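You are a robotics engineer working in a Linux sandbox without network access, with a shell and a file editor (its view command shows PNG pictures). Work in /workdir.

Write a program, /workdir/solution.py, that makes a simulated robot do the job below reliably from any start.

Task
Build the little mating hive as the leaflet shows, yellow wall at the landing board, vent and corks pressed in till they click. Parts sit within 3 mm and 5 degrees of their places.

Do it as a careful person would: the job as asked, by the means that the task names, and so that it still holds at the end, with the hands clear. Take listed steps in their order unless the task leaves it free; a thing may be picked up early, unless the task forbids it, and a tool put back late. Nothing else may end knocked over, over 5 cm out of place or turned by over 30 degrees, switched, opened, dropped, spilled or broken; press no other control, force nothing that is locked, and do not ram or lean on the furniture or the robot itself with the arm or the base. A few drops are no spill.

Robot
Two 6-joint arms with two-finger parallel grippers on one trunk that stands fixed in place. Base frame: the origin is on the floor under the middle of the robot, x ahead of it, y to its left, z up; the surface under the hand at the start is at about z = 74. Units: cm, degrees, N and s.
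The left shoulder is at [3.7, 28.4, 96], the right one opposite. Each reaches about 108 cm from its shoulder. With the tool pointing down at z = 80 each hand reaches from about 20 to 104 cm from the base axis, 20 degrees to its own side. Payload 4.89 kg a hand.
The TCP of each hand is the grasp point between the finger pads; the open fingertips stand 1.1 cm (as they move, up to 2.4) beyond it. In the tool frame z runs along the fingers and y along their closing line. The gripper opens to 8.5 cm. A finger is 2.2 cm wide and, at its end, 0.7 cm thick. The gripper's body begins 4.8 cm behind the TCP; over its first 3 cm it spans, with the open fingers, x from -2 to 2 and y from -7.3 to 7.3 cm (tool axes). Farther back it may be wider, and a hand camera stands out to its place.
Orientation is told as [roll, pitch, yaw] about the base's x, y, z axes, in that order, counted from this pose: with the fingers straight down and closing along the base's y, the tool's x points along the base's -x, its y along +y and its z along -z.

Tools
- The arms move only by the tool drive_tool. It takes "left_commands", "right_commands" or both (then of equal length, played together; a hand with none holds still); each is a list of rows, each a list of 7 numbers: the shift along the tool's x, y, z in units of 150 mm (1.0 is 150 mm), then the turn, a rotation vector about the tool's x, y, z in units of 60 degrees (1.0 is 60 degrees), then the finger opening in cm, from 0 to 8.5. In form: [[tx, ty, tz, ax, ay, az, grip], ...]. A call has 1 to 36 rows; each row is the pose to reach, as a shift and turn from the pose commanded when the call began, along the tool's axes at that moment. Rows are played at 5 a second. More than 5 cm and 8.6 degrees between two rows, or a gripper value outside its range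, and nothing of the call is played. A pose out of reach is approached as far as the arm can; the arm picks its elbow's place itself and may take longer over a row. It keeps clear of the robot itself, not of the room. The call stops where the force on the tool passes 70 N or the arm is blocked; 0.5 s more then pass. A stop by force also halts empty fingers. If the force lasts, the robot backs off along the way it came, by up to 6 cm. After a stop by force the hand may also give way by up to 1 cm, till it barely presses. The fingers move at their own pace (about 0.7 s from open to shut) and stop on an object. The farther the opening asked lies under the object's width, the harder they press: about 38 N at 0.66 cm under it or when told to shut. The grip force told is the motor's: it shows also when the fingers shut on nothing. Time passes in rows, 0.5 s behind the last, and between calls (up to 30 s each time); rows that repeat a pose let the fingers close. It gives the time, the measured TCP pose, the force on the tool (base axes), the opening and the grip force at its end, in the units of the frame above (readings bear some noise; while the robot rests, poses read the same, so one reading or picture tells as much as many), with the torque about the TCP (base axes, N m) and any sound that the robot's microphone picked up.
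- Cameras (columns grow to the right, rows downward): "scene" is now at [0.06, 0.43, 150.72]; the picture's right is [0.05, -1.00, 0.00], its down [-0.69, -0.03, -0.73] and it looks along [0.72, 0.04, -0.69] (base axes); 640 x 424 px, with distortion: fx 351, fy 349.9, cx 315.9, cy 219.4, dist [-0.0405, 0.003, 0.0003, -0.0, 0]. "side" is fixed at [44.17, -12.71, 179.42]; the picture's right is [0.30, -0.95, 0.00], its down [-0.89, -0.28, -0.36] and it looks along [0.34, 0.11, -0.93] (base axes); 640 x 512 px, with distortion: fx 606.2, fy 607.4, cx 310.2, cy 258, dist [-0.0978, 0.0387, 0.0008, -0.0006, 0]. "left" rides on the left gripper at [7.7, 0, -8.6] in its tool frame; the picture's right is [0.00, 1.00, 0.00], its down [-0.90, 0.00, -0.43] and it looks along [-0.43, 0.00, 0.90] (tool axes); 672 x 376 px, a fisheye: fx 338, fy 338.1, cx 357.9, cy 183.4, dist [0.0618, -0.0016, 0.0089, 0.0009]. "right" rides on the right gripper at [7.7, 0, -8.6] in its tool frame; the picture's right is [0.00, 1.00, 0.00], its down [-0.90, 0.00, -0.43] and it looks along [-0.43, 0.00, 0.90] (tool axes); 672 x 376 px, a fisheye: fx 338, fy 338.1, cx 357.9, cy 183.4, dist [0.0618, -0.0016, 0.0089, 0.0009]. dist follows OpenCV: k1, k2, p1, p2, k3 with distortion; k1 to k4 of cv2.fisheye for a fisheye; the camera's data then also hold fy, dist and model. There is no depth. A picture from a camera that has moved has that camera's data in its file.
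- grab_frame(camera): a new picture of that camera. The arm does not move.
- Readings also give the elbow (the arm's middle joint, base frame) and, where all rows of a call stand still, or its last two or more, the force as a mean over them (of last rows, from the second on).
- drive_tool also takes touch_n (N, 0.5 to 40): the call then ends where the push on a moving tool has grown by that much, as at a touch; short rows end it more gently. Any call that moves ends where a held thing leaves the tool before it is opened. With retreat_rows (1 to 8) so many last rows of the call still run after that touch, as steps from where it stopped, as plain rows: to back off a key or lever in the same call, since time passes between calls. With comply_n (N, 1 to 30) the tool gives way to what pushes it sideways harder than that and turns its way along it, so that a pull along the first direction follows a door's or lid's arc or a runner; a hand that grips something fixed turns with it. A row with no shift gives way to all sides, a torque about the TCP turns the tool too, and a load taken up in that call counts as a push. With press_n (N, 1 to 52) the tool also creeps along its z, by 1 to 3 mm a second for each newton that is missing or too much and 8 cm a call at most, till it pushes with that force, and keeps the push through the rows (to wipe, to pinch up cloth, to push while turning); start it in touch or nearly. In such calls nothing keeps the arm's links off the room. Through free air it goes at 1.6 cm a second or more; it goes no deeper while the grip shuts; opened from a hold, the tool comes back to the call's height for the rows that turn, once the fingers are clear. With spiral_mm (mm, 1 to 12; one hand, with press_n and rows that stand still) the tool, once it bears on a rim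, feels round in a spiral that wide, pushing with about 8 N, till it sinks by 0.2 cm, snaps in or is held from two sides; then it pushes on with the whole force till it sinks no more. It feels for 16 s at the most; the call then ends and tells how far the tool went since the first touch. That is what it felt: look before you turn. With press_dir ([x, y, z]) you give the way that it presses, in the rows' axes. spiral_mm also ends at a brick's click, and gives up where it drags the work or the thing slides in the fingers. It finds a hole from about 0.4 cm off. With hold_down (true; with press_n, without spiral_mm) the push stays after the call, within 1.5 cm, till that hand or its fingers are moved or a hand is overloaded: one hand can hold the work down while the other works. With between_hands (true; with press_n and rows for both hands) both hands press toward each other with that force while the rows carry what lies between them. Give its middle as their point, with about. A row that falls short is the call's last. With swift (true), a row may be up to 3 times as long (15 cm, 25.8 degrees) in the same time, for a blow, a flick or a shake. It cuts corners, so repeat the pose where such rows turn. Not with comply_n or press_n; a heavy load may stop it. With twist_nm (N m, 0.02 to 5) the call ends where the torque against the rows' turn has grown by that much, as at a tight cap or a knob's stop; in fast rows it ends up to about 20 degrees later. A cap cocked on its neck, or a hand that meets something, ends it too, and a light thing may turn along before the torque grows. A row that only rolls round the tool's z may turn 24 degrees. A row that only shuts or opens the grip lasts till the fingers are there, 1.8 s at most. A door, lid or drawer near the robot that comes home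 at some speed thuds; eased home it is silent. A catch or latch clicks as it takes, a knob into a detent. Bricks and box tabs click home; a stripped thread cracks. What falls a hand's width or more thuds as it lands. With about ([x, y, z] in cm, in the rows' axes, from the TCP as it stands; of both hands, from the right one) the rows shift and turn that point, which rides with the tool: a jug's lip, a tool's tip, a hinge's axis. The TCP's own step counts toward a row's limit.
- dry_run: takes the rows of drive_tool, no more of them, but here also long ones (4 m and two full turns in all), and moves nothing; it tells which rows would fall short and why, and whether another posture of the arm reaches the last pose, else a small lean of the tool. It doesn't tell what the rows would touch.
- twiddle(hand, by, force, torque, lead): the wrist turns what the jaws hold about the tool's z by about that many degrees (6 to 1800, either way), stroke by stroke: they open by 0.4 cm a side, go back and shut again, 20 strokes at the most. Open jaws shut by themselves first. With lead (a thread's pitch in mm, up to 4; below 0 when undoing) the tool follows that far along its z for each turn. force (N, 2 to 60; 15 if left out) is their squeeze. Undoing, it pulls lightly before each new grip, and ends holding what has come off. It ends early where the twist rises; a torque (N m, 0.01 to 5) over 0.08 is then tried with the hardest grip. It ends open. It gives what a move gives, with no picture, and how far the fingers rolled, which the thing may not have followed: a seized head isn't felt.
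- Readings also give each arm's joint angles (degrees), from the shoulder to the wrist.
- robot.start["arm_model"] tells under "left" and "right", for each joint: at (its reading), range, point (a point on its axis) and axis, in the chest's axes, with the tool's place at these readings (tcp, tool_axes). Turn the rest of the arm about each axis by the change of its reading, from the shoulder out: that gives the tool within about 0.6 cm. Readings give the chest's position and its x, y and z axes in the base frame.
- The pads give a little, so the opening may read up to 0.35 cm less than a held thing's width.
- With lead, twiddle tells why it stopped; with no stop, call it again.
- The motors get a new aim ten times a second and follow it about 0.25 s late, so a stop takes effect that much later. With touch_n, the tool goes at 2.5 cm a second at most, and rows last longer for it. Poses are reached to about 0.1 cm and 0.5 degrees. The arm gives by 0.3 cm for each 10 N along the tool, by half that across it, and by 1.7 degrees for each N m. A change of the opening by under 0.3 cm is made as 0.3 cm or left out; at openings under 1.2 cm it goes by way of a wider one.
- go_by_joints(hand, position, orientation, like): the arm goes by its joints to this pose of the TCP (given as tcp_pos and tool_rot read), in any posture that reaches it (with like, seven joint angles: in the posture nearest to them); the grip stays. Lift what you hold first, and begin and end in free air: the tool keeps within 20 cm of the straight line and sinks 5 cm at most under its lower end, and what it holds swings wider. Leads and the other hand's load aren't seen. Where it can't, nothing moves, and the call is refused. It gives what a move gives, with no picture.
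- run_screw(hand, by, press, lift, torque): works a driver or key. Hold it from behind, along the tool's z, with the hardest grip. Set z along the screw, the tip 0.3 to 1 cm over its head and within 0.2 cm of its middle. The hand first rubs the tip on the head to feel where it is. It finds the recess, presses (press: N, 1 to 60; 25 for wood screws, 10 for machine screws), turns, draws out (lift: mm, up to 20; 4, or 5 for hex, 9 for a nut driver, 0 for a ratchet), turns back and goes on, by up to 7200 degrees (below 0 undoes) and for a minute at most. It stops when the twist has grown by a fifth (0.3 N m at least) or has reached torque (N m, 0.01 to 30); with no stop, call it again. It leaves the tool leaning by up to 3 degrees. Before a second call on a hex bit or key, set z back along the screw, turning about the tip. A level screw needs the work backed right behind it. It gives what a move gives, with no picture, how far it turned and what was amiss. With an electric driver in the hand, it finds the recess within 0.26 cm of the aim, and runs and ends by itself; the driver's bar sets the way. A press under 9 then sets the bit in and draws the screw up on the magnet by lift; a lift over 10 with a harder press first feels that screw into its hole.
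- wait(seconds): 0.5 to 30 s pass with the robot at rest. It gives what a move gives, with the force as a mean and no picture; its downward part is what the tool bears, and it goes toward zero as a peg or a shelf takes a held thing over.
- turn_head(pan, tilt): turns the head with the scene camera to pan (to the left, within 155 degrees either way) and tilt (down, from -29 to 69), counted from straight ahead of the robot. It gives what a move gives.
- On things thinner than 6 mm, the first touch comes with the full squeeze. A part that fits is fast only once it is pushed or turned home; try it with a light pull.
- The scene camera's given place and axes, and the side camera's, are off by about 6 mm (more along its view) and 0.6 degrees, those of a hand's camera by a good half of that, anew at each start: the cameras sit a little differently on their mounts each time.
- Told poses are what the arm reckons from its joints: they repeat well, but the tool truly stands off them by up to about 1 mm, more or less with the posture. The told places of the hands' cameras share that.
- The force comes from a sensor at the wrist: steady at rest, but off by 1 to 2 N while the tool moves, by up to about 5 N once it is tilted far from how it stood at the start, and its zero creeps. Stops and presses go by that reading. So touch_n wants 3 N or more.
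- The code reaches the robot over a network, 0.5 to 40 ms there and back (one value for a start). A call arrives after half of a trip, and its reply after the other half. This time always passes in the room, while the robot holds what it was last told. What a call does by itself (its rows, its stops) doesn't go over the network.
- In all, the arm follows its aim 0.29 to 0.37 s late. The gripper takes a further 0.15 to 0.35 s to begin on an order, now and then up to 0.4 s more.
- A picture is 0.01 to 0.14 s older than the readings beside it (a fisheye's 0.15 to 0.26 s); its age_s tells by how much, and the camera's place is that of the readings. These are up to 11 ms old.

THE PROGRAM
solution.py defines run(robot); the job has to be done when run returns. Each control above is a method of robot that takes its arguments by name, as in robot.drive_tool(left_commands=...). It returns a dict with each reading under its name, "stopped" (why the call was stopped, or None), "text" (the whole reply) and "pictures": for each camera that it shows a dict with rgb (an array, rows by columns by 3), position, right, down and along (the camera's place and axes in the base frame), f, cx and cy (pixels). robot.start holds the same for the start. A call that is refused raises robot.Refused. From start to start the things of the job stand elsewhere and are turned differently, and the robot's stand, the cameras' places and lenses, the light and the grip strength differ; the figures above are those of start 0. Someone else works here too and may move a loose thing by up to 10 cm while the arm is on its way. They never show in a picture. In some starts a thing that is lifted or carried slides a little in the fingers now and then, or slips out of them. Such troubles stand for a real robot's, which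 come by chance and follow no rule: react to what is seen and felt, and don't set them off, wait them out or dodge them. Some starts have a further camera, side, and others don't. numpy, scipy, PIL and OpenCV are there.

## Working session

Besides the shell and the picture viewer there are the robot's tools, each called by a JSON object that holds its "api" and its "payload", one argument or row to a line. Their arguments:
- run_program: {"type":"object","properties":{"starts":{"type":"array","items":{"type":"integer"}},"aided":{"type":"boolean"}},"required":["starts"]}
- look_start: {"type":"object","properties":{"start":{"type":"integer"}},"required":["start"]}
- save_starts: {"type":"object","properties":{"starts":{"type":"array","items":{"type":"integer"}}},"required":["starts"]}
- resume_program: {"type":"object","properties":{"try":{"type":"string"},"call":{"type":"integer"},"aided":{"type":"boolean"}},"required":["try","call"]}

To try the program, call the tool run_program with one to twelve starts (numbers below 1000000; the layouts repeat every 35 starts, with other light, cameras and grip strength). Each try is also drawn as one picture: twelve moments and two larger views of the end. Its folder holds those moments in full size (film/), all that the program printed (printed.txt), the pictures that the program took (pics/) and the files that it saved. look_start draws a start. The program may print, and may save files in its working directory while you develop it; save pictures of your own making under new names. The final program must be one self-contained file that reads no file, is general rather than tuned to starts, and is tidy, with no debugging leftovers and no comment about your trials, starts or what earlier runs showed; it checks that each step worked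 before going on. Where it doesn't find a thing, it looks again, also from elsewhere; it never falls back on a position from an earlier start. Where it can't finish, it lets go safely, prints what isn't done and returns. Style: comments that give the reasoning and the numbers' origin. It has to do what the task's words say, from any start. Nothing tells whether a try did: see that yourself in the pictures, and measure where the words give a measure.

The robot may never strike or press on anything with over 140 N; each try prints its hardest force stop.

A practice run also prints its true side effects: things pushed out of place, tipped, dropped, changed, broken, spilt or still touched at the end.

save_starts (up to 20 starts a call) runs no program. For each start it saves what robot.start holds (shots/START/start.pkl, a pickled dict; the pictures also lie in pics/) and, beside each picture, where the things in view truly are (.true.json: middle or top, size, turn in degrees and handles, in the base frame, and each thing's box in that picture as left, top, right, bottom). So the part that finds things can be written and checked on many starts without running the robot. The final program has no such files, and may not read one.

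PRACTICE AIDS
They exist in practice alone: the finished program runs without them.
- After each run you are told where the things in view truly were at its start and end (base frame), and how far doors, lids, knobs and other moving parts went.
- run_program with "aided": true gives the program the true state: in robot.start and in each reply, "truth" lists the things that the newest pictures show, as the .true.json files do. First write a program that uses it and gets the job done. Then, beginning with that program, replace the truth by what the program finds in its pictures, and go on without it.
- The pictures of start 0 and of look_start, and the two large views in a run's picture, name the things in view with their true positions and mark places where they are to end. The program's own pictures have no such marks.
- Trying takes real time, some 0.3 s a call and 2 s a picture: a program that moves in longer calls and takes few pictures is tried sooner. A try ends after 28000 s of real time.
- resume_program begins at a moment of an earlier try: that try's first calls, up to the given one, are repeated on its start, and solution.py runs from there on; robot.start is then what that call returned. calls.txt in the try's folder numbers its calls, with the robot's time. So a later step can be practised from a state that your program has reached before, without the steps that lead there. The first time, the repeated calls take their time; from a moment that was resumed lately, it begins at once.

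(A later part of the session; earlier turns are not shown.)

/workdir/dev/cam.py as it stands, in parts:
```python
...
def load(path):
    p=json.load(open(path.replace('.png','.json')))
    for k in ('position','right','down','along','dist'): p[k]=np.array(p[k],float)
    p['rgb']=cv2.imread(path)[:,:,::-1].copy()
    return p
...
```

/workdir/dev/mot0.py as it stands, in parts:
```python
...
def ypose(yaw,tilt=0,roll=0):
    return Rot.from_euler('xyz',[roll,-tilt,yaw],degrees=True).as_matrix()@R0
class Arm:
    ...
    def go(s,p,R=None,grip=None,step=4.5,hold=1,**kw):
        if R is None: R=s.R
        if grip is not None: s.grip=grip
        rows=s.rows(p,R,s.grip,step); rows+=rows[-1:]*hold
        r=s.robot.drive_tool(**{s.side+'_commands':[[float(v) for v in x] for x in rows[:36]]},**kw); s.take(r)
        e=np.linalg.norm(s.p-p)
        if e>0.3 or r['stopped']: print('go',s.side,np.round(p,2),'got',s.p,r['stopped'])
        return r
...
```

```bash
cd /workdir; ls runs/004_start0 runs/004_start0/pics; cat runs/004_start0/calls.txt | cut -c1-200; python3 -c "
import cv2,numpy as np,glob
fs=sorted(glob.glob('runs/004_start0/pics/*left.png'))[1:]
print(fs)
ims=[cv2.imread(f)[::-1,::-1] for f in fs]
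ims=[cv2.resize(i,None,fx=1.4,fy=1.4,interpolation=cv2.INTER_CUBIC) for i in ims]
cv2.imwrite('tmp/a.png',np.vstack([np.hstack(ims[i*2:i*2+2]) for i in range(len(ims)//2)]))
"
```

```text
runs/004_start0:
calls.txt
film
film.png
pics
printed.txt
solution.py

runs/004_start0/pics:
000_left.json
000_left.png
000_right.json
000_right.png
000_scene.json
000_scene.png
000_side.json
000_side.png
003_left.json
003_left.png
006_left.json
006_left.png
008_left.json
008_left.png
010_left.json
010_left.png
013_left.json
013_left.png
015_left.json
015_left.png
1 1.7 s drive_tool
2 4.6 s drive_tool
3 4.6 s grab_frame
4 6.1 s drive_tool
5 6.1 s grab_frame
6 8.3 s drive_tool
7 8.3 s grab_frame
8 10.1 s drive_tool
9 10.1 s grab_frame
10 11.4 s drive_tool
11 11.4 s grab_frame
12 12.7 s drive_tool
13 12.7 s grab_frame
14 16.0 s drive_tool
['runs/004_start0/pics/003_left.png', 'runs/004_start0/pics/006_left.png', 'runs/004_start0/pics/008_left.png', 'runs/004_start0/pics/010_left.png', 'runs/004_start0/pics/013_left.png', 'runs/004_start0/pics/015_left.png']
```

View /workdir/tmp/a.png

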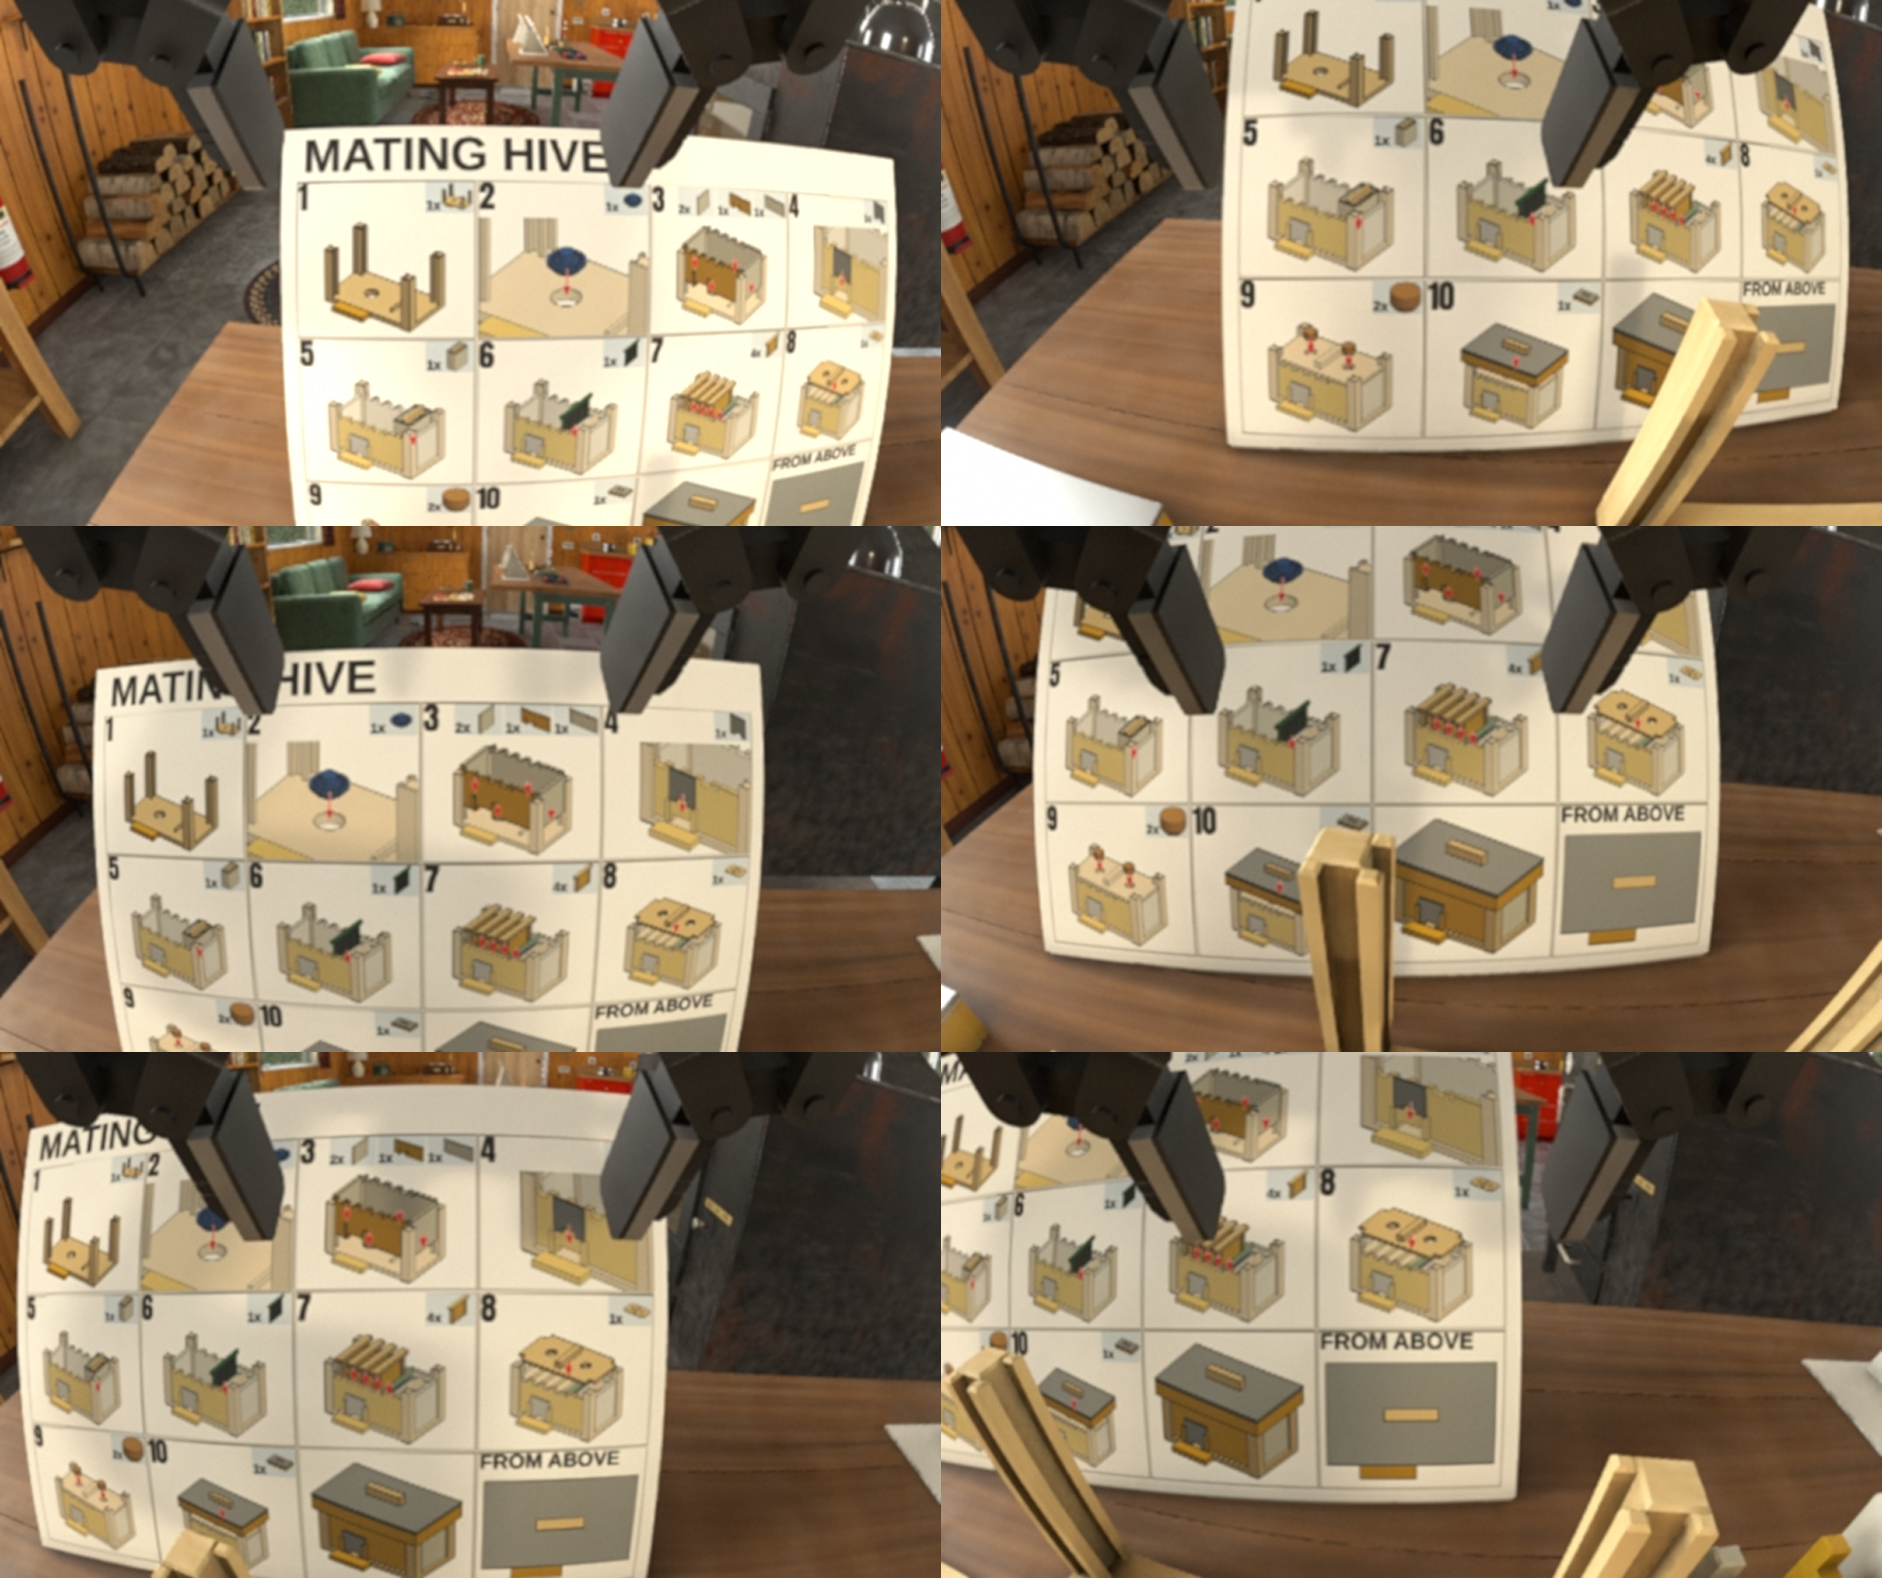

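```bash
cd /workdir; python3 - <<'E'
import cv2,numpy as np
rows=[]
for s in range(35):
    o=[]
    for c in('left','right'):
        im=cv2.imread(f'shots/{s}/pics/000_{c}.png'); g=cv2.cvtColor(im,cv2.COLOR_BGR2GRAY).astype(np.float32)
        m=np.hypot(cv2.Sobel(g,cv2.CV_32F,1,0),cv2.Sobel(g,cv2.CV_32F,0,1)); g2=cv2.GaussianBlur(g,(0,0),1.5); m2=np.hypot(cv2.Sobel(g2,cv2.CV_32F,1,0),cv2.Sobel(g2,cv2.CV_32F,0,1))
        n=np.median(np.abs(cv2.Laplacian(g,cv2.CV_32F)))
        o.append(f"{c} sharp {np.percentile(m,99.5)/np.percentile(m2,99.5):.2f} noise {n:.0f} mean {g.mean():.0f} sat {(im.max(2)>250).mean():.2f}")
    print(s,' | '.join(o))
ims=[cv2.imread(f'shots/{s}/pics/000_left.png') for s in range(1,19)]
ims=[cv2.resize(i,None,fx=.85,fy=.85,interpolation=cv2.INTER_AREA) for i in ims]
cv2.imwrite('tmp/a.png',np.vstack([np.hstack(ims[i*3:i*3+3]) for i in range(6)]))
E
```

```text
0 left sharp 1.55 noise 3 mean 145 sat 0.10 | right sharp 1.77 noise 6 mean 103 sat 0.00
1 left sharp 1.96 noise 5 mean 101 sat 0.00 | right sharp 1.74 noise 4 mean 85 sat 0.00
2 left sharp 1.96 noise 5 mean 120 sat 0.05 | right sharp 1.65 noise 4 mean 108 sat 0.00
3 left sharp 1.89 noise 4 mean 140 sat 0.11 | right sharp 1.81 noise 3 mean 104 sat 0.00
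4 left sharp 1.72 noise 5 mean 127 sat 0.00 | right sharp 1.73 noise 3 mean 122 sat 0.05
5 left sharp 1.73 noise 2 mean 111 sat 0.00 | right sharp 1.67 noise 4 mean 105 sat 0.00
6 left sharp 1.75 noise 3 mean 145 sat 0.08 | right sharp 1.67 noise 5 mean 140 sat 0.10
7 left sharp 1.53 noise 3 mean 103 sat 0.00 | right sharp 1.61 noise 5 mean 102 sat 0.03
8 left sharp 1.73 noise 4 mean 110 sat 0.02 | right sharp 1.70 noise 4 mean 83 sat 0.00
9 left sharp 1.87 noise 6 mean 115 sat 0.00 | right sharp 1.97 noise 6 mean 119 sat 0.02
10 left sharp 1.52 noise 5 mean 109 sat 0.00 | right sharp 1.79 noise 5 mean 97 sat 0.00
11 left sharp 1.76 noise 2 mean 128 sat 0.03 | right sharp 1.49 noise 4 mean 104 sat 0.00
12 left sharp 2.02 noise 3 mean 116 sat 0.02 | right sharp 1.49 noise 3 mean 100 sat 0.00
13 left sharp 1.95 noise 4 mean 120 sat 0.06 | right sharp 1.81 noise 3 mean 111 sat 0.01
14 left sharp 1.82 noise 3 mean 122 sat 0.02 | right sharp 1.73 noise 4 mean 104 sat 0.00
15 left sharp 1.67 noise 3 mean 124 sat 0.08 | right sharp 1.81 noise 3 mean 87 sat 0.00
16 left sharp 1.89 noise 5 mean 125 sat 0.05 | right sharp 1.82 noise 3 mean 106 sat 0.00
17 left sharp 1.93 noise 3 mean 117 sat 0.05 | right sharp 1.57 noise 3 mean 110 sat 0.04
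18 left sharp 1.70 noise 3 mean 126 sat 0.07 | right sharp 1.62 noise 6 mean 101 sat 0.00
19 left sharp 1.53 noise 4 mean 132 sat 0.06 | right sharp 1.82 noise 6 mean 133 sat 0.06
20 left sharp 1.60 noise 2 mean 135 sat 0.01 | right sharp 1.66 noise 3 mean 128 sat 0.09
21 left sharp 1.66 noise 3 mean 107 sat 0.00 | right sharp 1.58 noise 4 mean 129 sat 0.06
22 left sharp 1.66 noise 4 mean 130 sat 0.03 | right sharp 1.79 noise 3 mean 87 sat 0.00
23 left sharp 1.77 noise 3 mean 132 sat 0.07 | right sharp 1.60 noise 2 mean 118 sat 0.04
24 left sharp 1.75 noise 5 mean 132 sat 0.06 | right sharp 1.71 noise 3 mean 103 sat 0.00
25 left sharp 1.81 noise 5 mean 121 sat 0.07 | right sharp 1.72 noise 3 mean 90 sat 0.00
26 left sharp 1.66 noise 4 mean 107 sat 0.00 | right sharp 1.72 noise 5 mean 101 sat 0.00
27 left sharp 1.98 noise 6 mean 108 sat 0.00 | right sharp 1.68 noise 3 mean 135 sat 0.08
28 left sharp 1.56 noise 4 mean 125 sat 0.04 | right sharp 1.69 noise 4 mean 118 sat 0.02
29 left sharp 1.99 noise 4 mean 120 sat 0.05 | right sharp 1.69 noise 3 mean 96 sat 0.00
30 left sharp 1.66 noise 3 mean 138 sat 0.15 | right sharp 1.61 noise 3 mean 125 sat 0.04
31 left sharp 1.46 noise 5 mean 115 sat 0.02 | right sharp 1.65 noise 4 mean 97 sat 0.00
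32 left sharp 1.78 noise 4 mean 121 sat 0.00 | right sharp 1.54 noise 3 mean 110 sat 0.00
33 left sharp 1.81 noise 5 mean 115 sat 0.06 | right sharp 1.59 noise 6 mean 102 sat 0.00
34 left sharp 1.92 noise 3 mean 106 sat 0.00 | right sharp 1.72 noise 3 mean 103 sat 0.01
```

View /workdir/tmp/a.png

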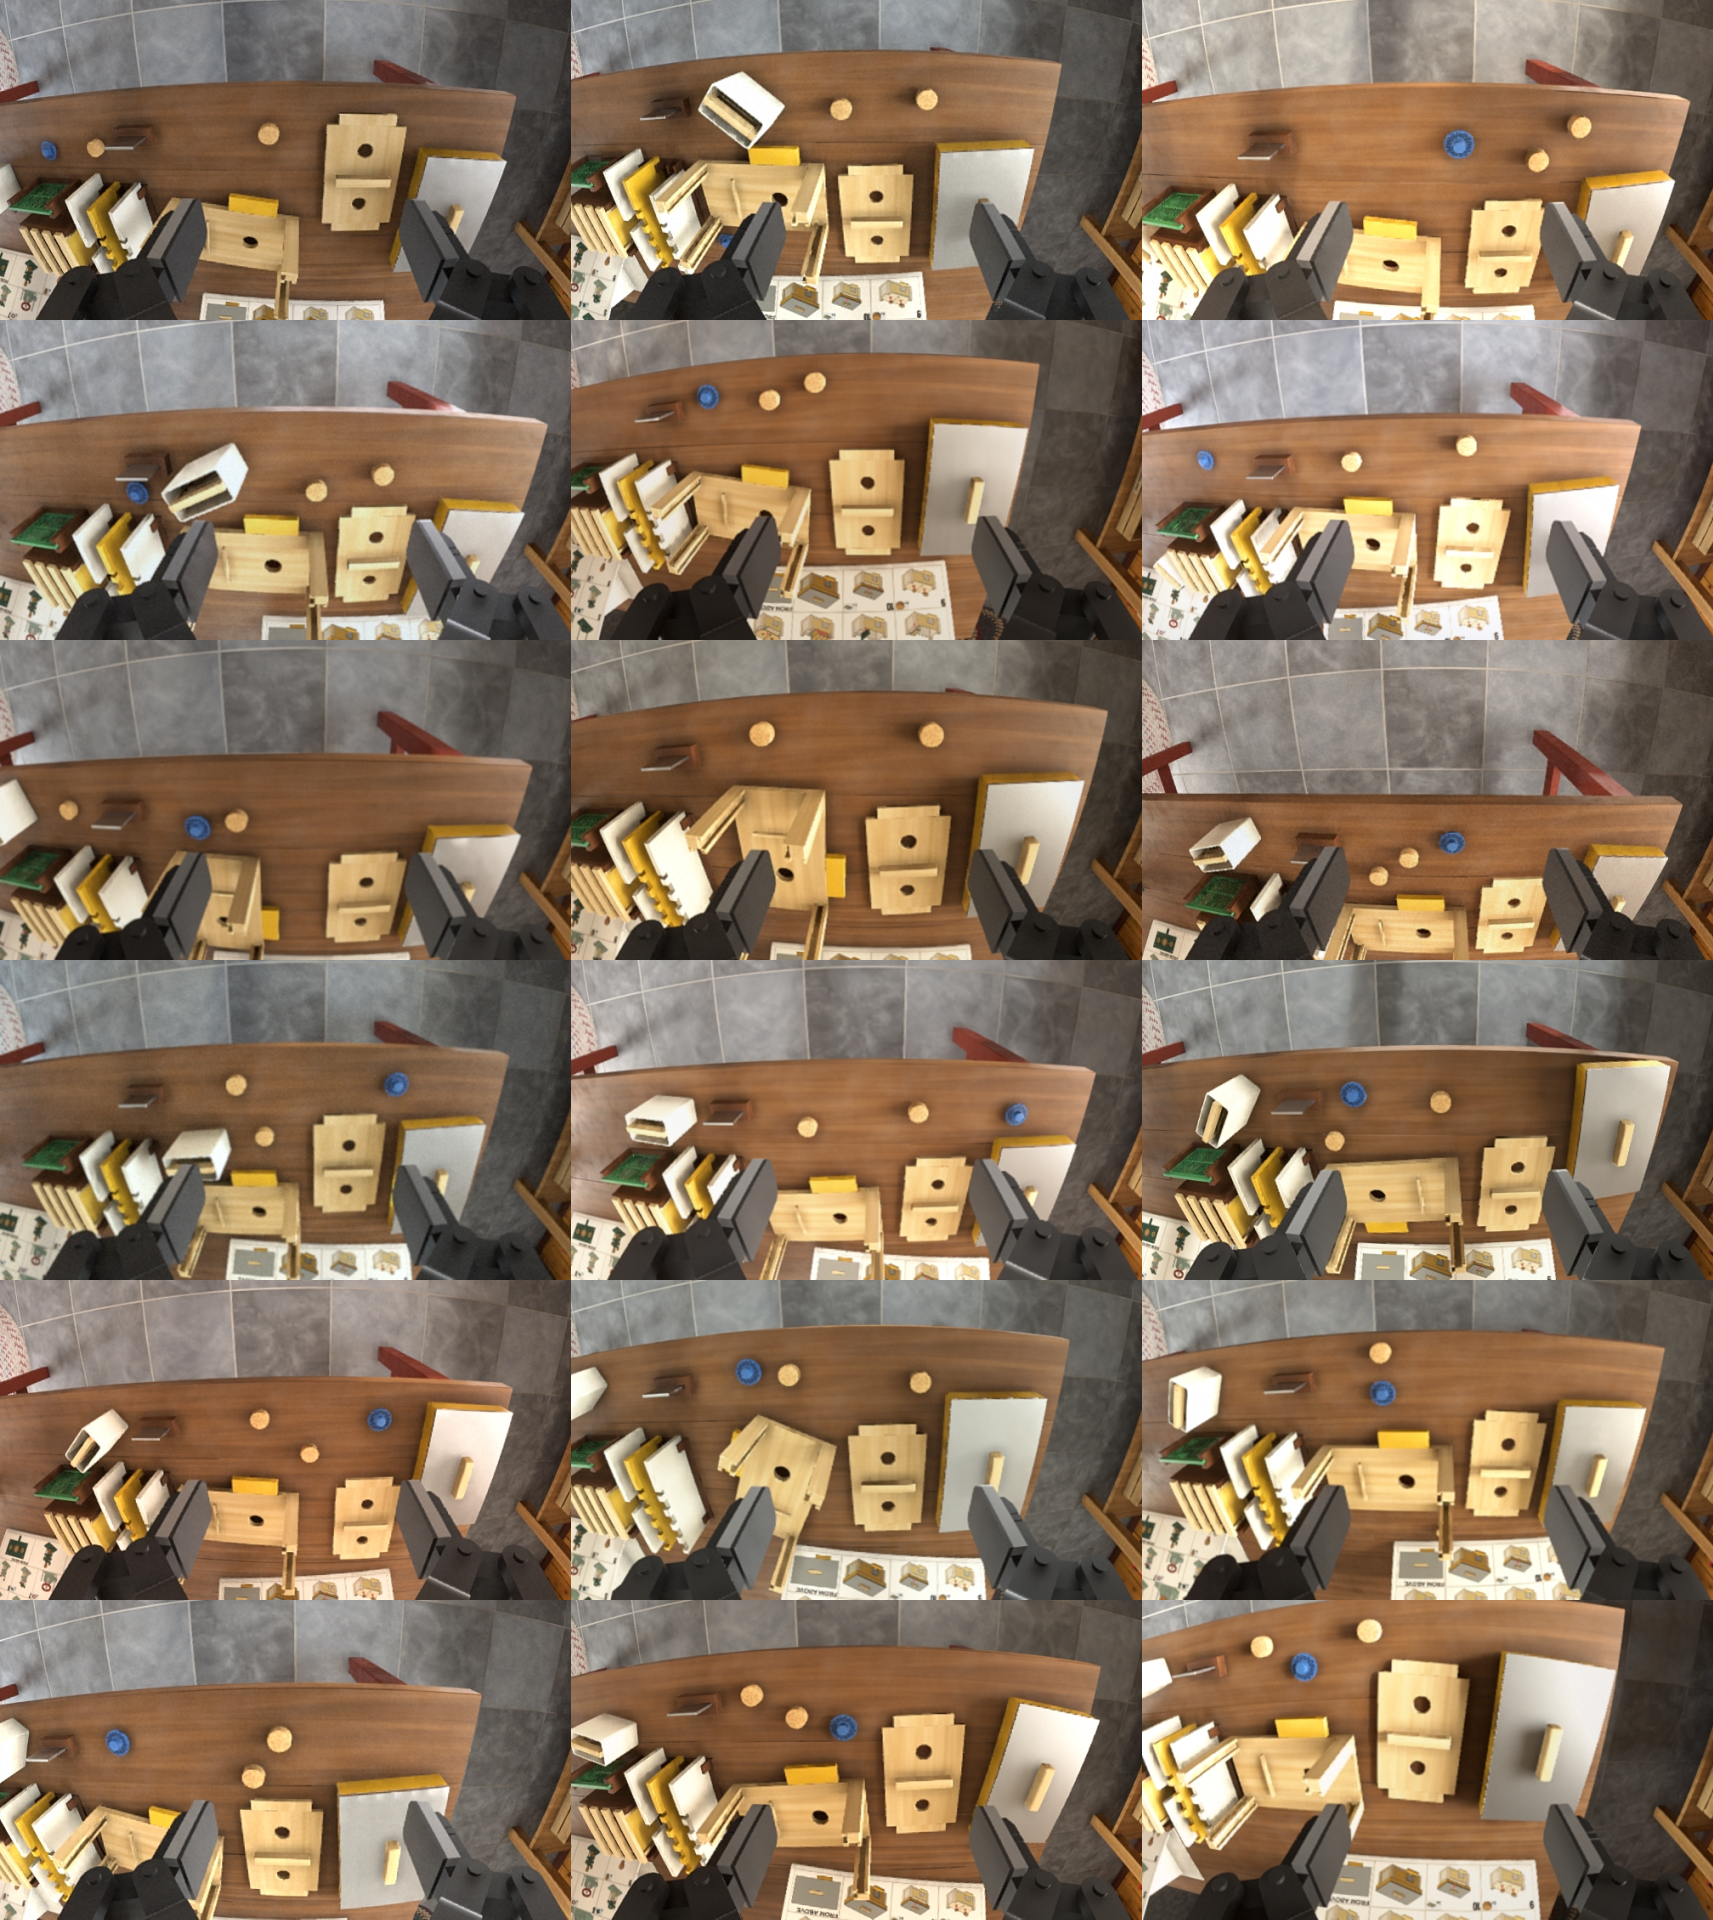

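```bash
cd /workdir && cat >> dev/mot0.py <<'E'
def stretch(side,p,R):
    sg=1 if side=='left' else -1
    z=R[:,2]; w=np.array(p,float)-24.2*z-np.array([6,42*sg,96.])
    D=np.hypot(w[0],w[1]); a=np.arctan2(w[1],w[0])+sg*np.arcsin(12.7/D)
    u=np.array([np.cos(a),np.sin(a),0]); n=np.array([-u[1],u[0],0])
    f=np.cross(z,n); f/=np.linalg.norm(f)
    w5=w-10*f
    return np.hypot(w5@u,w5[2])
def goyaw(A,p,yaw,tilt,zsafe=None):
    y0,t0=getattr(A,'yt',(0,0))
    n=int(abs(yaw-y0)//80)+1; p0=A.p.copy()
    for k in range(1,n+1):
        A.go(p0+(np.array(p)-p0)*k/n,ypose(y0+(yaw-y0)*k/n,t0+(tilt-t0)*k/n),hold=1 if k<n else 4)
    A.yt=(yaw,tilt)
def view(A,target,dist,yaw,tilt,zmin=91,dry=False):
    R=ypose(yaw,tilt); al=R@np.array([-.30,0,.954])
    p=np.array(target,float)-dist*al-R@np.array([7.7,0,-8.6])
    s=stretch(A.side,p,R)
    print(A.side,target,dist,yaw,tilt,p.round(1),round(s,1),'SKIP' if s>81 or p[2]<zmin else '')
    if s>81 or p[2]<zmin or dry: return
    goyaw(A,p,yaw,tilt); A.robot.grab_frame(camera=A.side)
E
cat dev/mot0.py > solution.py; cat >> solution.py <<'E'
LV=[([84.4,5.9,80],24,0,0),([84.4,5.9,80],24,-25,15),([84.4,5.9,80],24,-60,10),([84.4,5.9,80],24,-100,10),([82,8,80],24,-130,0),([84.4,5.9,80],24,30,10),([82,8,80],24,70,-10),
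 ([80,17,87],15,0,0),([80,17,87],15,0,20),([80,17,87],15,-90,10),([80,17,87],15,-150,0),([80,17,87],15,90,0),([80,17,87],15,-45,-15),
 ([84.4,5.9,78],26,-9,35),([84,-11,80],26,-60,30),([84,-11,80],26,-80,35),
 ([73.1,28.6,75],26,-90,-10),([73.1,28.6,75],26,0,-10),([73.1,28.6,75],26,90,0),([80.6,44.9,78],26,90,0),([80.6,44.9,78],26,0,0),([80.6,44.9,78],26,-90,0)]
LV2=[([73.1,28.6,75],18,0,30),([73.1,28.6,75],18,-90,0),([80.6,44.9,76],24,0,40),([65.1,13.8,75],15,0,0),([65.1,13.8,75],15,0,40)]
RV=[([84,-16,83],20,0,0),([84,-16,83],20,0,20),([84,-16,83],20,45,15),([84,-16,83],20,90,15),([84,-16,83],22,90,35),([80,-16,83],20,-60,0),
 ([87,-32,83],20,0,0),([87,-32,83],20,90,10),([87,-32,83],22,90,35),([87,-32,83],20,-90,10),([87,-32,83],20,-90,30),([76,-32,81],20,0,35),([76,-32,81],20,0,0),([76,-32,81],20,90,0),
 ([75.4,-49.7,81],20,0,0),([75.4,-49.7,81],20,0,30),([75.4,-49.7,81],20,90,0),([75.4,-49.7,81],20,90,30),([75.4,-49.7,81],20,-90,0)]
RV2=[([65.2,-9,78],17,0,0),([65.2,-9,78],17,0,40),([65.2,-9,78],17,90,20),([67.8,-31.1,75],19,90,0),([67.8,-31.1,75],15,0,45)]
def run(robot,dry=False):
    L=Arm(robot,'left'); Rr=Arm(robot,'right')
    if not dry: goyaw(Rr,[55,-45,105],0,0)
    for v in LV: view(L,*v,zmin=90.5,dry=dry)
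    if not dry: goyaw(L,[60,30,100],0,0)
    for v in LV2: view(L,*v,zmin=79,dry=dry)
    if not dry: goyaw(L,[55,45,105],0,0)
    for v in RV: view(Rr,*v,zmin=86.5,dry=dry)
    if not dry: goyaw(Rr,[60,-20,100],0,0)
    for v in RV2: view(Rr,*v,zmin=79,dry=dry)
    if not dry: goyaw(Rr,[55,-35,105],0,0)
E
python3 - <<'E'
import pickle,solution
class R: start=pickle.load(open('shots/1/start.pkl','rb'))
solution.run(R,True)
E
```

```text
left [84.4, 5.9, 80] 24 0 0 [84.9  5.9 94.3] 79.1 
left [84.4, 5.9, 80] 24 -25 15 [81.5  7.3 93.9] 68.7 
left [84.4, 5.9, 80] 24 -60 10 [83.4  7.6 94.2] 73.4 
left [84.4, 5.9, 80] 24 -100 10 [84.7  7.9 94.2] 77.2 
left [82, 8, 80] 24 -130 0 [81.7  7.6 94.3] 75.6 
left [84.4, 5.9, 80] 24 30 10 [82.7  4.9 94.2] 74.9 
left [82, 8, 80] 24 70 -10 [83.  10.8 94. ] 75.4 
left [80, 17, 87] 15 0 0 [83.2 17.  92.7] 73.2 
left [80, 17, 87] 15 0 20 [81.1 17.  93.5] 63.0 
left [80, 17, 87] 15 -90 10 [80.  14.8 93.2] 69.6 
left [80, 17, 87] 15 -150 0 [77.2 15.4 92.7] 68.2 
left [80, 17, 87] 15 90 0 [80.  20.2 92.7] 69.3 
left [80, 17, 87] 15 -45 -15 [83.2 13.8 91.7] 80.2 
left [84.4, 5.9, 78] 26 -9 35 [75.1  7.4 91.2] 55.5 
left [84, -11, 80] 26 -60 30 [79.9 -3.9 94. ] 68.0 
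left [84, -11, 80] 26 -80 35 [82.4 -1.8 93.2] 70.7 
left [73.1, 28.6, 75] 26 -90 -10 [73.1 25.9 91. ] 61.9 
left [73.1, 28.6, 75] 26 0 -10 [75.8 28.6 91. ] 67.5 
left [73.1, 28.6, 75] 26 90 0 [73.1 28.5 91.2] 60.5 
left [80.6, 44.9, 78] 26 90 0 [80.6 44.8 94.2] 67.4 
left [80.6, 44.9, 78] 26 0 0 [80.5 44.9 94.2] 67.3 
left [80.6, 44.9, 78] 26 -90 0 [80.6 45.  94.2] 67.4 
left [73.1, 28.6, 75] 18 0 30 [70.8 28.6 83.6] 44.4 
left [73.1, 28.6, 75] 18 -90 0 [73.1 26.3 83.6] 58.9 
left [80.6, 44.9, 76] 24 0 40 [71.8 44.9 87.3] 41.0 
left [65.1, 13.8, 75] 15 0 0 [68.3 13.8 80.7] 57.9 
left [65.1, 13.8, 75] 15 0 40 [63.9 13.8 81.4] 41.5 
right [84, -16, 83] 20 0 0 [ 85.7 -16.   93.5] 76.0 
right [84, -16, 83] 20 0 20 [ 82.  -16.   93.4] 64.3 
right [84, -16, 83] 20 45 15 [ 83.2 -16.8  93.6] 67.6 
right [84, -16, 83] 20 90 15 [ 84.  -17.1  93.6] 72.2 
right [84, -16, 83] 22 90 35 [ 84.  -22.2  93.8] 69.6 
right [80, -16, 83] 20 -60 0 [ 80.9 -17.5  93.5] 71.1 
right [87, -32, 83] 20 0 0 [ 88.7 -32.   93.5] 75.5 
right [87, -32, 83] 20 90 10 [ 87.  -32.1  93.6] 73.4 
right [87, -32, 83] 22 90 35 [ 87.  -38.2  93.8] 73.5 
right [87, -32, 83] 20 -90 10 [ 87.  -31.9  93.6] 74.4 
right [87, -32, 83] 20 -90 30 [ 87.  -28.2  92.9] 76.5 
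right [76, -32, 81] 20 0 35 [ 71.4 -32.   90.6] 43.6 
right [76, -32, 81] 20 0 0 [ 77.7 -32.   91.5] 64.4 
right [76, -32, 81] 20 90 0 [ 76.  -30.3  91.5] 63.0 
right [75.4, -49.7, 81] 20 0 0 [ 77.1 -49.7  91.5] 63.5 
right [75.4, -49.7, 81] 20 0 30 [ 71.6 -49.7  90.9] 45.2 
right [75.4, -49.7, 81] 20 90 0 [ 75.4 -48.   91.5] 61.7 
right [75.4, -49.7, 81] 20 90 30 [ 75.4 -53.5  90.9] 65.2 
right [75.4, -49.7, 81] 20 -90 0 [ 75.4 -51.4  91.5] 62.1 
right [65.2, -9, 78] 17 0 0 [67.8 -9.  85.6] 60.5 
right [65.2, -9, 78] 17 0 40 [62.3 -9.  85.5] 43.0 
right [65.2, -9, 78] 17 90 20 [65.2 -9.2 86. ] 54.2 
right [67.8, -31.1, 75] 19 90 0 [ 67.8 -29.1  84.5] 53.4 
right [67.8, -31.1, 75] 15 0 45 [ 66.  -31.1  81.3] 35.6 
```

{"api": "run_program", "payload": {
  "starts": [1],
  "aided": true
}}

```text
start 1: the program ran to its end; ended at 216 s after 134 calls; force stops 0; side effects: none; picture: runs/005_start1/film.png
truly, at the start (base frame, cm): hive floor middle [84.4, 5.9, 80.9], turned -99.0 degrees; yellow front wall middle [84.2, -15.3, 79.3], turned 180.0 degrees; white long wall middle [84.2, -11.1, 79.3], turned -180.0 degrees; end wall middle [77.8, -19.9, 79.3], turned -90.0 degrees; end wall middle [90.6, -19.9, 79.3], turned -90.0 degrees; comb frame middle [87.0, -26.8, 80.0], turned -90.0 degrees; comb frame middle [87.0, -30.4, 80.0], turned -90.0 degrees; comb frame middle [87.0, -34.0, 80.0], turned -90.0 degrees; comb frame middle [87.0, -37.6, 80.0], turned -90.0 degrees; queen excluder middle [75.8, -32.2, 79.4], turned 0.0 degrees; feeder tub middle [75.4, -49.7, 78.7], turned 91.0 degrees; entrance gate middle [65.2, -9.0, 77.2], turned -90.0 degrees; crown board middle [73.1, 28.6, 75.1], turned -1.0 degrees; hive roof middle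 [80.6, 44.9, 76.9], turned -3.0 degrees; vent insert middle [67.8, -31.1, 75.0], turned -122.0 degrees; cork stopper middle [65.1, 13.8, 75.0], turned 27.0 degrees
truly, at the end (base frame, cm): hive floor middle [84.4, 5.9, 80.9], turned -99.0 degrees; yellow front wall middle [84.2, -15.3, 79.3], turned 180.0 degrees; white long wall middle [84.2, -11.1, 79.3], turned -180.0 degrees; end wall middle [77.8, -19.9, 79.3], turned -90.0 degrees; end wall middle [90.6, -19.9, 79.3], turned -90.0 degrees; comb frame middle [87.0, -26.8, 80.0], turned -90.0 degrees; comb frame middle [87.0, -30.4, 80.0], turned -90.0 degrees; comb frame middle [87.0, -34.0, 80.0], turned -90.0 degrees; comb frame middle [87.0, -37.6, 80.0], turned -90.0 degrees; queen excluder middle [75.8, -32.2, 79.4], turned 0.0 degrees; feeder tub middle [75.4, -49.7, 78.7], turned 91.0 degrees; entrance gate middle [65.2, -9.0, 77.2], turned -90.0 degrees; crown board middle [73.1, 28.6, 75.1], turned -1.0 degrees; hive roof middle [80.6, 44.9, 76.9], turned -3.0 degrees; vent insert middle [67.8, -31.1, 75.0], turned -122.0 degrees; cork stopper middle [65.1, 13.8, 75.0], turned 27.0 degrees
0 0 [81.7  7.6 94.3] 75.6 
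left [84.4, 5.9, 80] 24 30 10 [82.7  4.9 94.2] 74.9 
left [82, 8, 80] 24 70 -10 [83.  10.8 94. ] 75.4 
left [80, 17, 87] 15 0 0 [83.2 17.  92.7] 73.2 
left [80, 17, 87] 15 0 20 [81.1 17.  93.5] 63.0 
left [80, 17, 87] 15 -90 10 [80.  14.8 93.2] 69.6 
left [80, 17, 87] 15 -150 0 [77.2 15.4 92.7] 68.2 
left [80, 17, 87] 15 90 0 [80.  20.2 92.7] 69.3 
left [80, 17, 87] 15 -45 -15 [83.2 13.8 91.7] 80.2 
left [84.4, 5.9, 78] 26 -9 35 [75.1  7.4 91.2] 55.5 
left [84, -11, 80] 26 -60 30 [79.9 -3.9 94. ] 68.0 
left [84, -11, 80] 26 -80 35 [82.4 -1.8 93.2] 70.7 
left [73.1, 28.6, 75] 26 -90 -10 [73.1 25.9 91. ] 61.9 
left [73.1, 28.6, 75] 26 0 -10 [75.8 28.6 91. ] 67.5 
left [73.1, 28.6, 75] 26 90 0 [73.1 28.5 91.2] 60.5 
left [80.6, 44.9, 78] 26 90 0 [80.6 44.8 94.2] 67.4 
left [80.6, 44.9, 78] 26 0 0 [80.5 44.9 94.2] 67.3 
left [80.6, 44.9, 78] 26 -90 0 [80.6 45.  94.2] 67.4 
left [73.1, 28.6, 75] 18 0 30 [70.8 28.6 83.6] 44.4 
left [73.1, 28.6, 75] 18 -90 0 [73.1 26.3 83.6] 58.9 
left [80.6, 44.9, 76] 24 0 40 [71.8 44.9 87.3] 41.0 
left [65.1, 13.8, 75] 15 0 0 [68.3 13.8 80.7] 57.9 
left [65.1, 13.8, 75] 15 0 40 [63.9 13.8 81.4] 41.5 
right [84, -16, 83] 20 0 0 [ 85.7 -16.   93.5] 76.0 
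right [84, -16, 83] 20 0 20 [ 82.  -16.   93.4] 64.3 
right [84, -16, 83] 20 45 15 [ 83.2 -16.8  93.6] 67.6 
right [84, -16, 83] 20 90 15 [ 84.  -17.1  93.6] 72.2 
right [84, -16, 83] 22 90 35 [ 84.  -22.2  93.8] 69.6 
right [80, -16, 83] 20 -60 0 [ 80.9 -17.5  93.5] 71.1 
right [87, -32, 83] 20 0 0 [ 88.7 -32.   93.5] 75.5 
right [87, -32, 83] 20 90 10 [ 87.  -32.1  93.6] 73.4 
right [87, -32, 83] 22 90 35 [ 87.  -38.2  93.8] 73.5 
right [87, -32, 83] 20 -90 10 [ 87.  -31.9  93.6] 74.4 
right [87, -32, 83] 20 -90 30 [ 87.  -28.2  92.9] 76.5 
right [76, -32, 81] 20 0 35 [ 71.4 -32.   90.6] 43.6 
right [76, -32, 81] 20 0 0 [ 77.7 -32.   91.5] 64.4 
right [76, -32, 81] 20 90 0 [ 76.  -30.3  91.5] 63.0 
right [75.4, -49.7, 81] 20 0 0 [ 77.1 -49.7  91.5] 63.5 
right [75.4, -49.7, 81] 20 0 30 [ 71.6 -49.7  90.9] 45.2 
right [75.4, -49.7, 81] 20 90 0 [ 75.4 -48.   91.5] 61.7 
right [75.4, -49.7, 81] 20 90 30 [ 75.4 -53.5  90.9] 65.2 
right [75.4, -49.7, 81] 20 -90 0 [ 75.4 -51.4  91.5] 62.1 
right [65.2, -9, 78] 17 0 0 [67.8 -9.  85.6] 60.5 
right [65.2, -9, 78] 17 0 40 [62.3 -9.  85.5] 43.0 
right [65.2, -9, 78] 17 90 20 [65.2 -9.2 86. ] 54.2 
right [67.8, -31.1, 75] 19 90 0 [ 67.8 -29.1  84.5] 53.4 
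right [67.8, -31.1, 75] 15 0 45 [ 66.  -31.1  81.3] 35.6
```

```bash
cd /workdir; cat > dev/mont.py <<'E'
import sys,cv2,numpy as np
def mont(fs,out='tmp/a.png',cols=2,sc=1.4,flip=True):
    ims=[]
    for f in fs:
        i=cv2.imread(f) if isinstance(f,str) else f
        if flip: i=i[::-1,::-1]
        i=cv2.resize(np.ascontiguousarray(i),None,fx=sc,fy=sc,interpolation=cv2.INTER_CUBIC if sc>1 else cv2.INTER_AREA)
        if isinstance(f,str): cv2.putText(i,f.split('/')[-1],(5,16),0,.5,(0,255,255),1)
        ims.append(i)
    H=max(i.shape[0] for i in ims);W=max(i.shape[1] for i in ims)
    ims=[np.pad(i,((0,H-i.shape[0]),(0,W-i.shape[1]),(0,0))) for i in ims]
    while len(ims)%cols: ims.append(ims[0]*0)
    cv2.imwrite(out,np.vstack([np.hstack(ims[i:i+cols]) for i in range(0,len(ims),cols)]))
if __name__=='__main__': mont(sys.argv[4:],sys.argv[1],int(sys.argv[2]),float(sys.argv[3]))
E
ls runs/005_start1/pics/*.png | xargs -n1 basename | tr '\n' ' '; L=(runs/005_start1/pics/*left.png); python3 dev/mont.py tmp/a.png 2 1.3 ${L[1]} ${L[4]} ${L[8]} ${L[10]} ${L[14]} ${L[16]}
```

```text
000_left.png 000_right.png 000_scene.png 000_side.png 004_left.png 006_left.png 008_left.png 011_left.png 013_left.png 018_left.png 021_left.png 023_left.png 026_left.png 029_left.png 032_left.png 039_left.png 043_left.png 045_left.png 048_left.png 050_left.png 053_left.png 056_left.png 060_left.png 063_left.png 066_left.png 070_left.png 075_left.png 079_left.png 082_left.png 085_left.png 087_left.png 091_right.png 093_right.png 096_right.png 098_right.png 100_right.png 104_right.png 106_right.png 110_right.png 112_right.png 117_right.png 119_right.png 123_right.png 125_right.png 129_right.png 132_right.png 135_right.png 138_right.png 140_right.png 145_right.png 150_right.png 152_right.png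 155_right.png 158_right.png 161_right.png 
```

View /workdir/tmp/a.png

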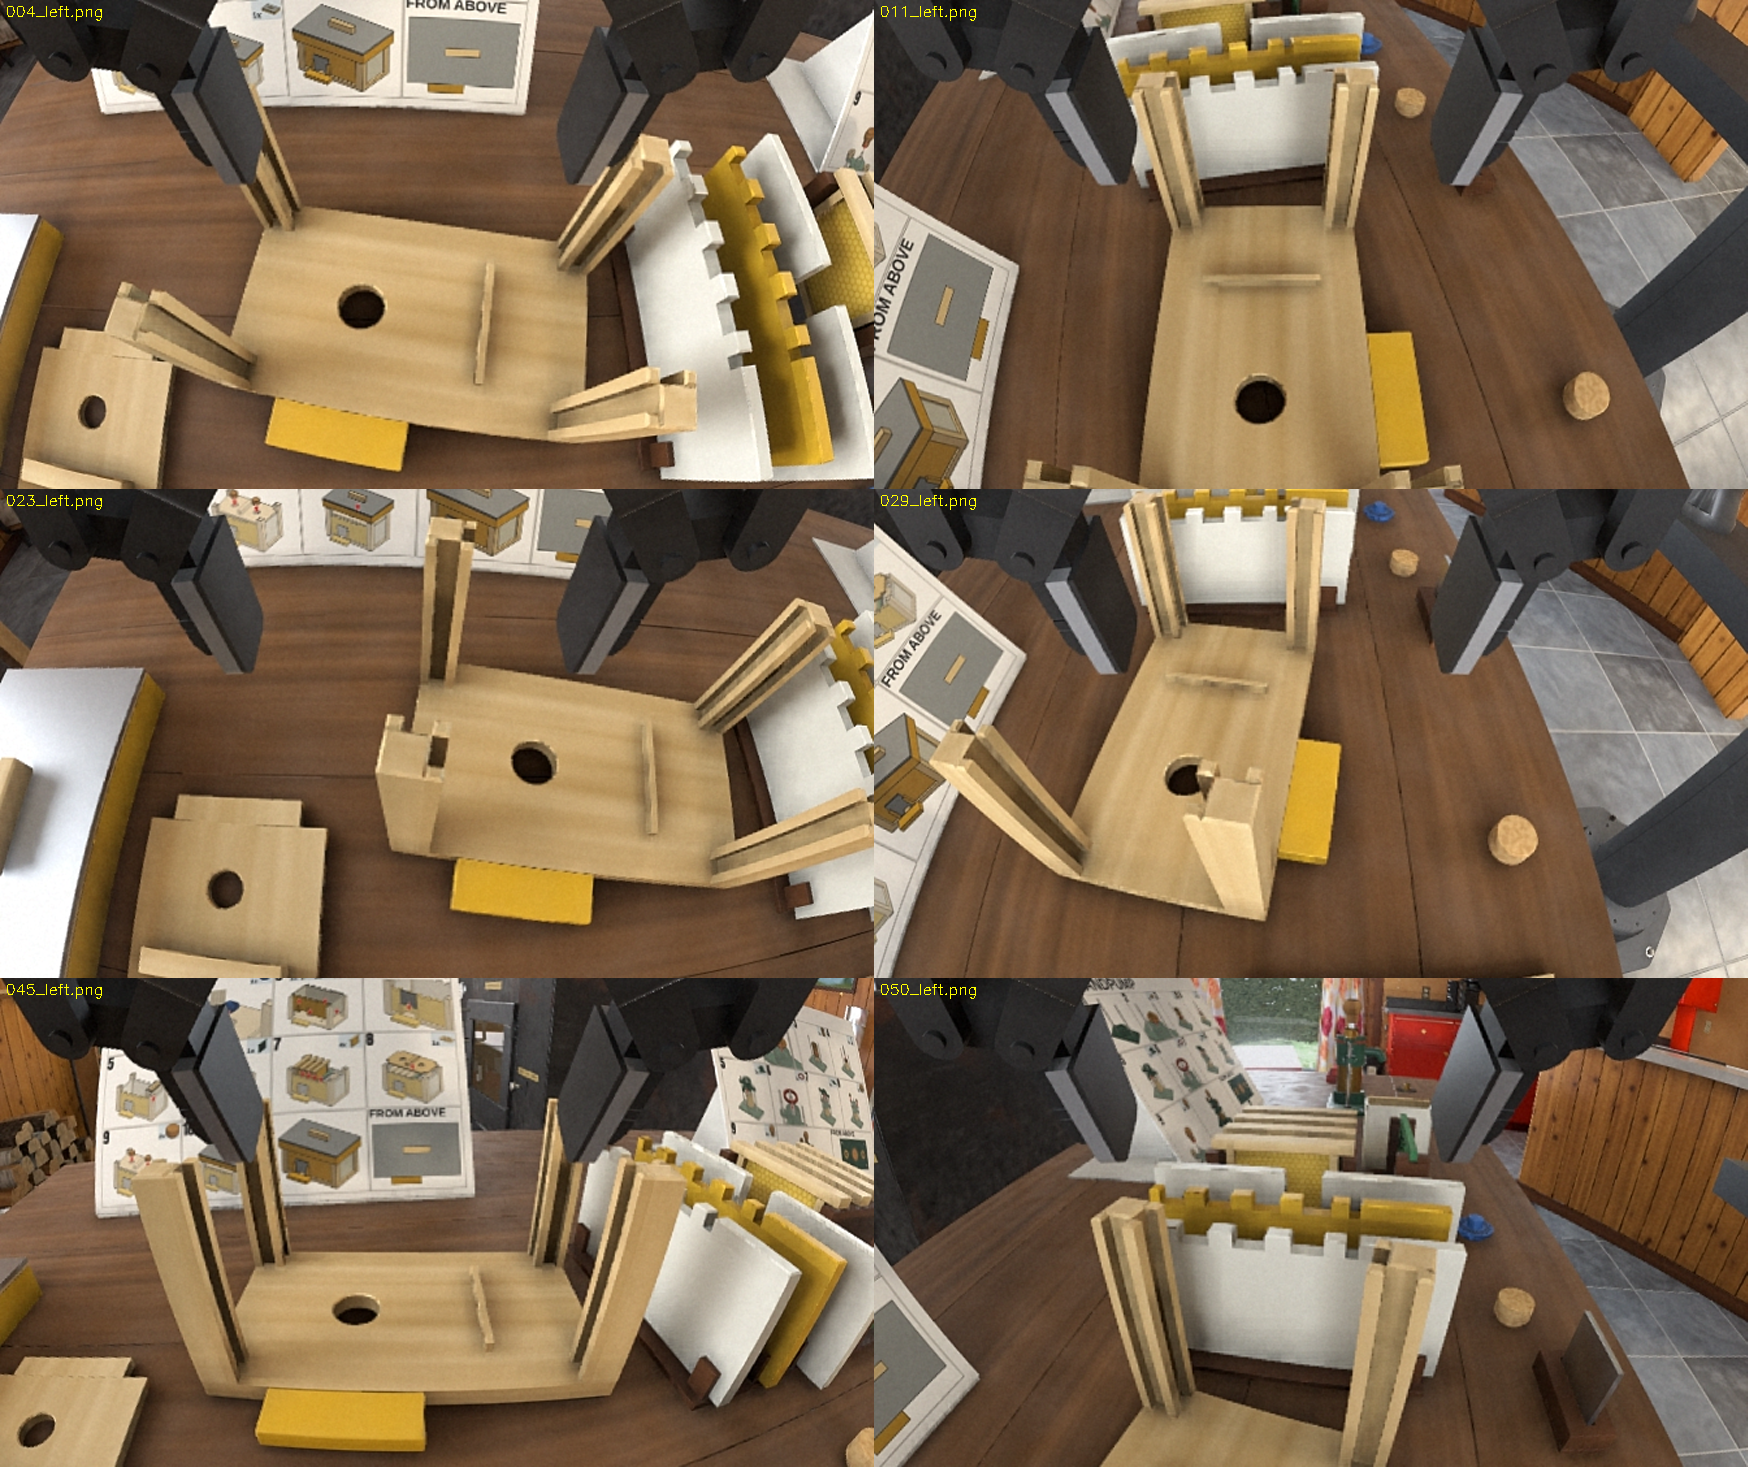

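```bash
cd /workdir; P=runs/005_start1/pics; python3 dev/mont.py tmp/a.png 2 1.3 $P/{091,100,104,110,117,119}_right.png;  python3 dev/mont.py tmp/b.png 2 1.3 $P/{123,129,132,135,138,152,155,158,161}_right.png $P/087_left.png
```

```text
(no output)
```

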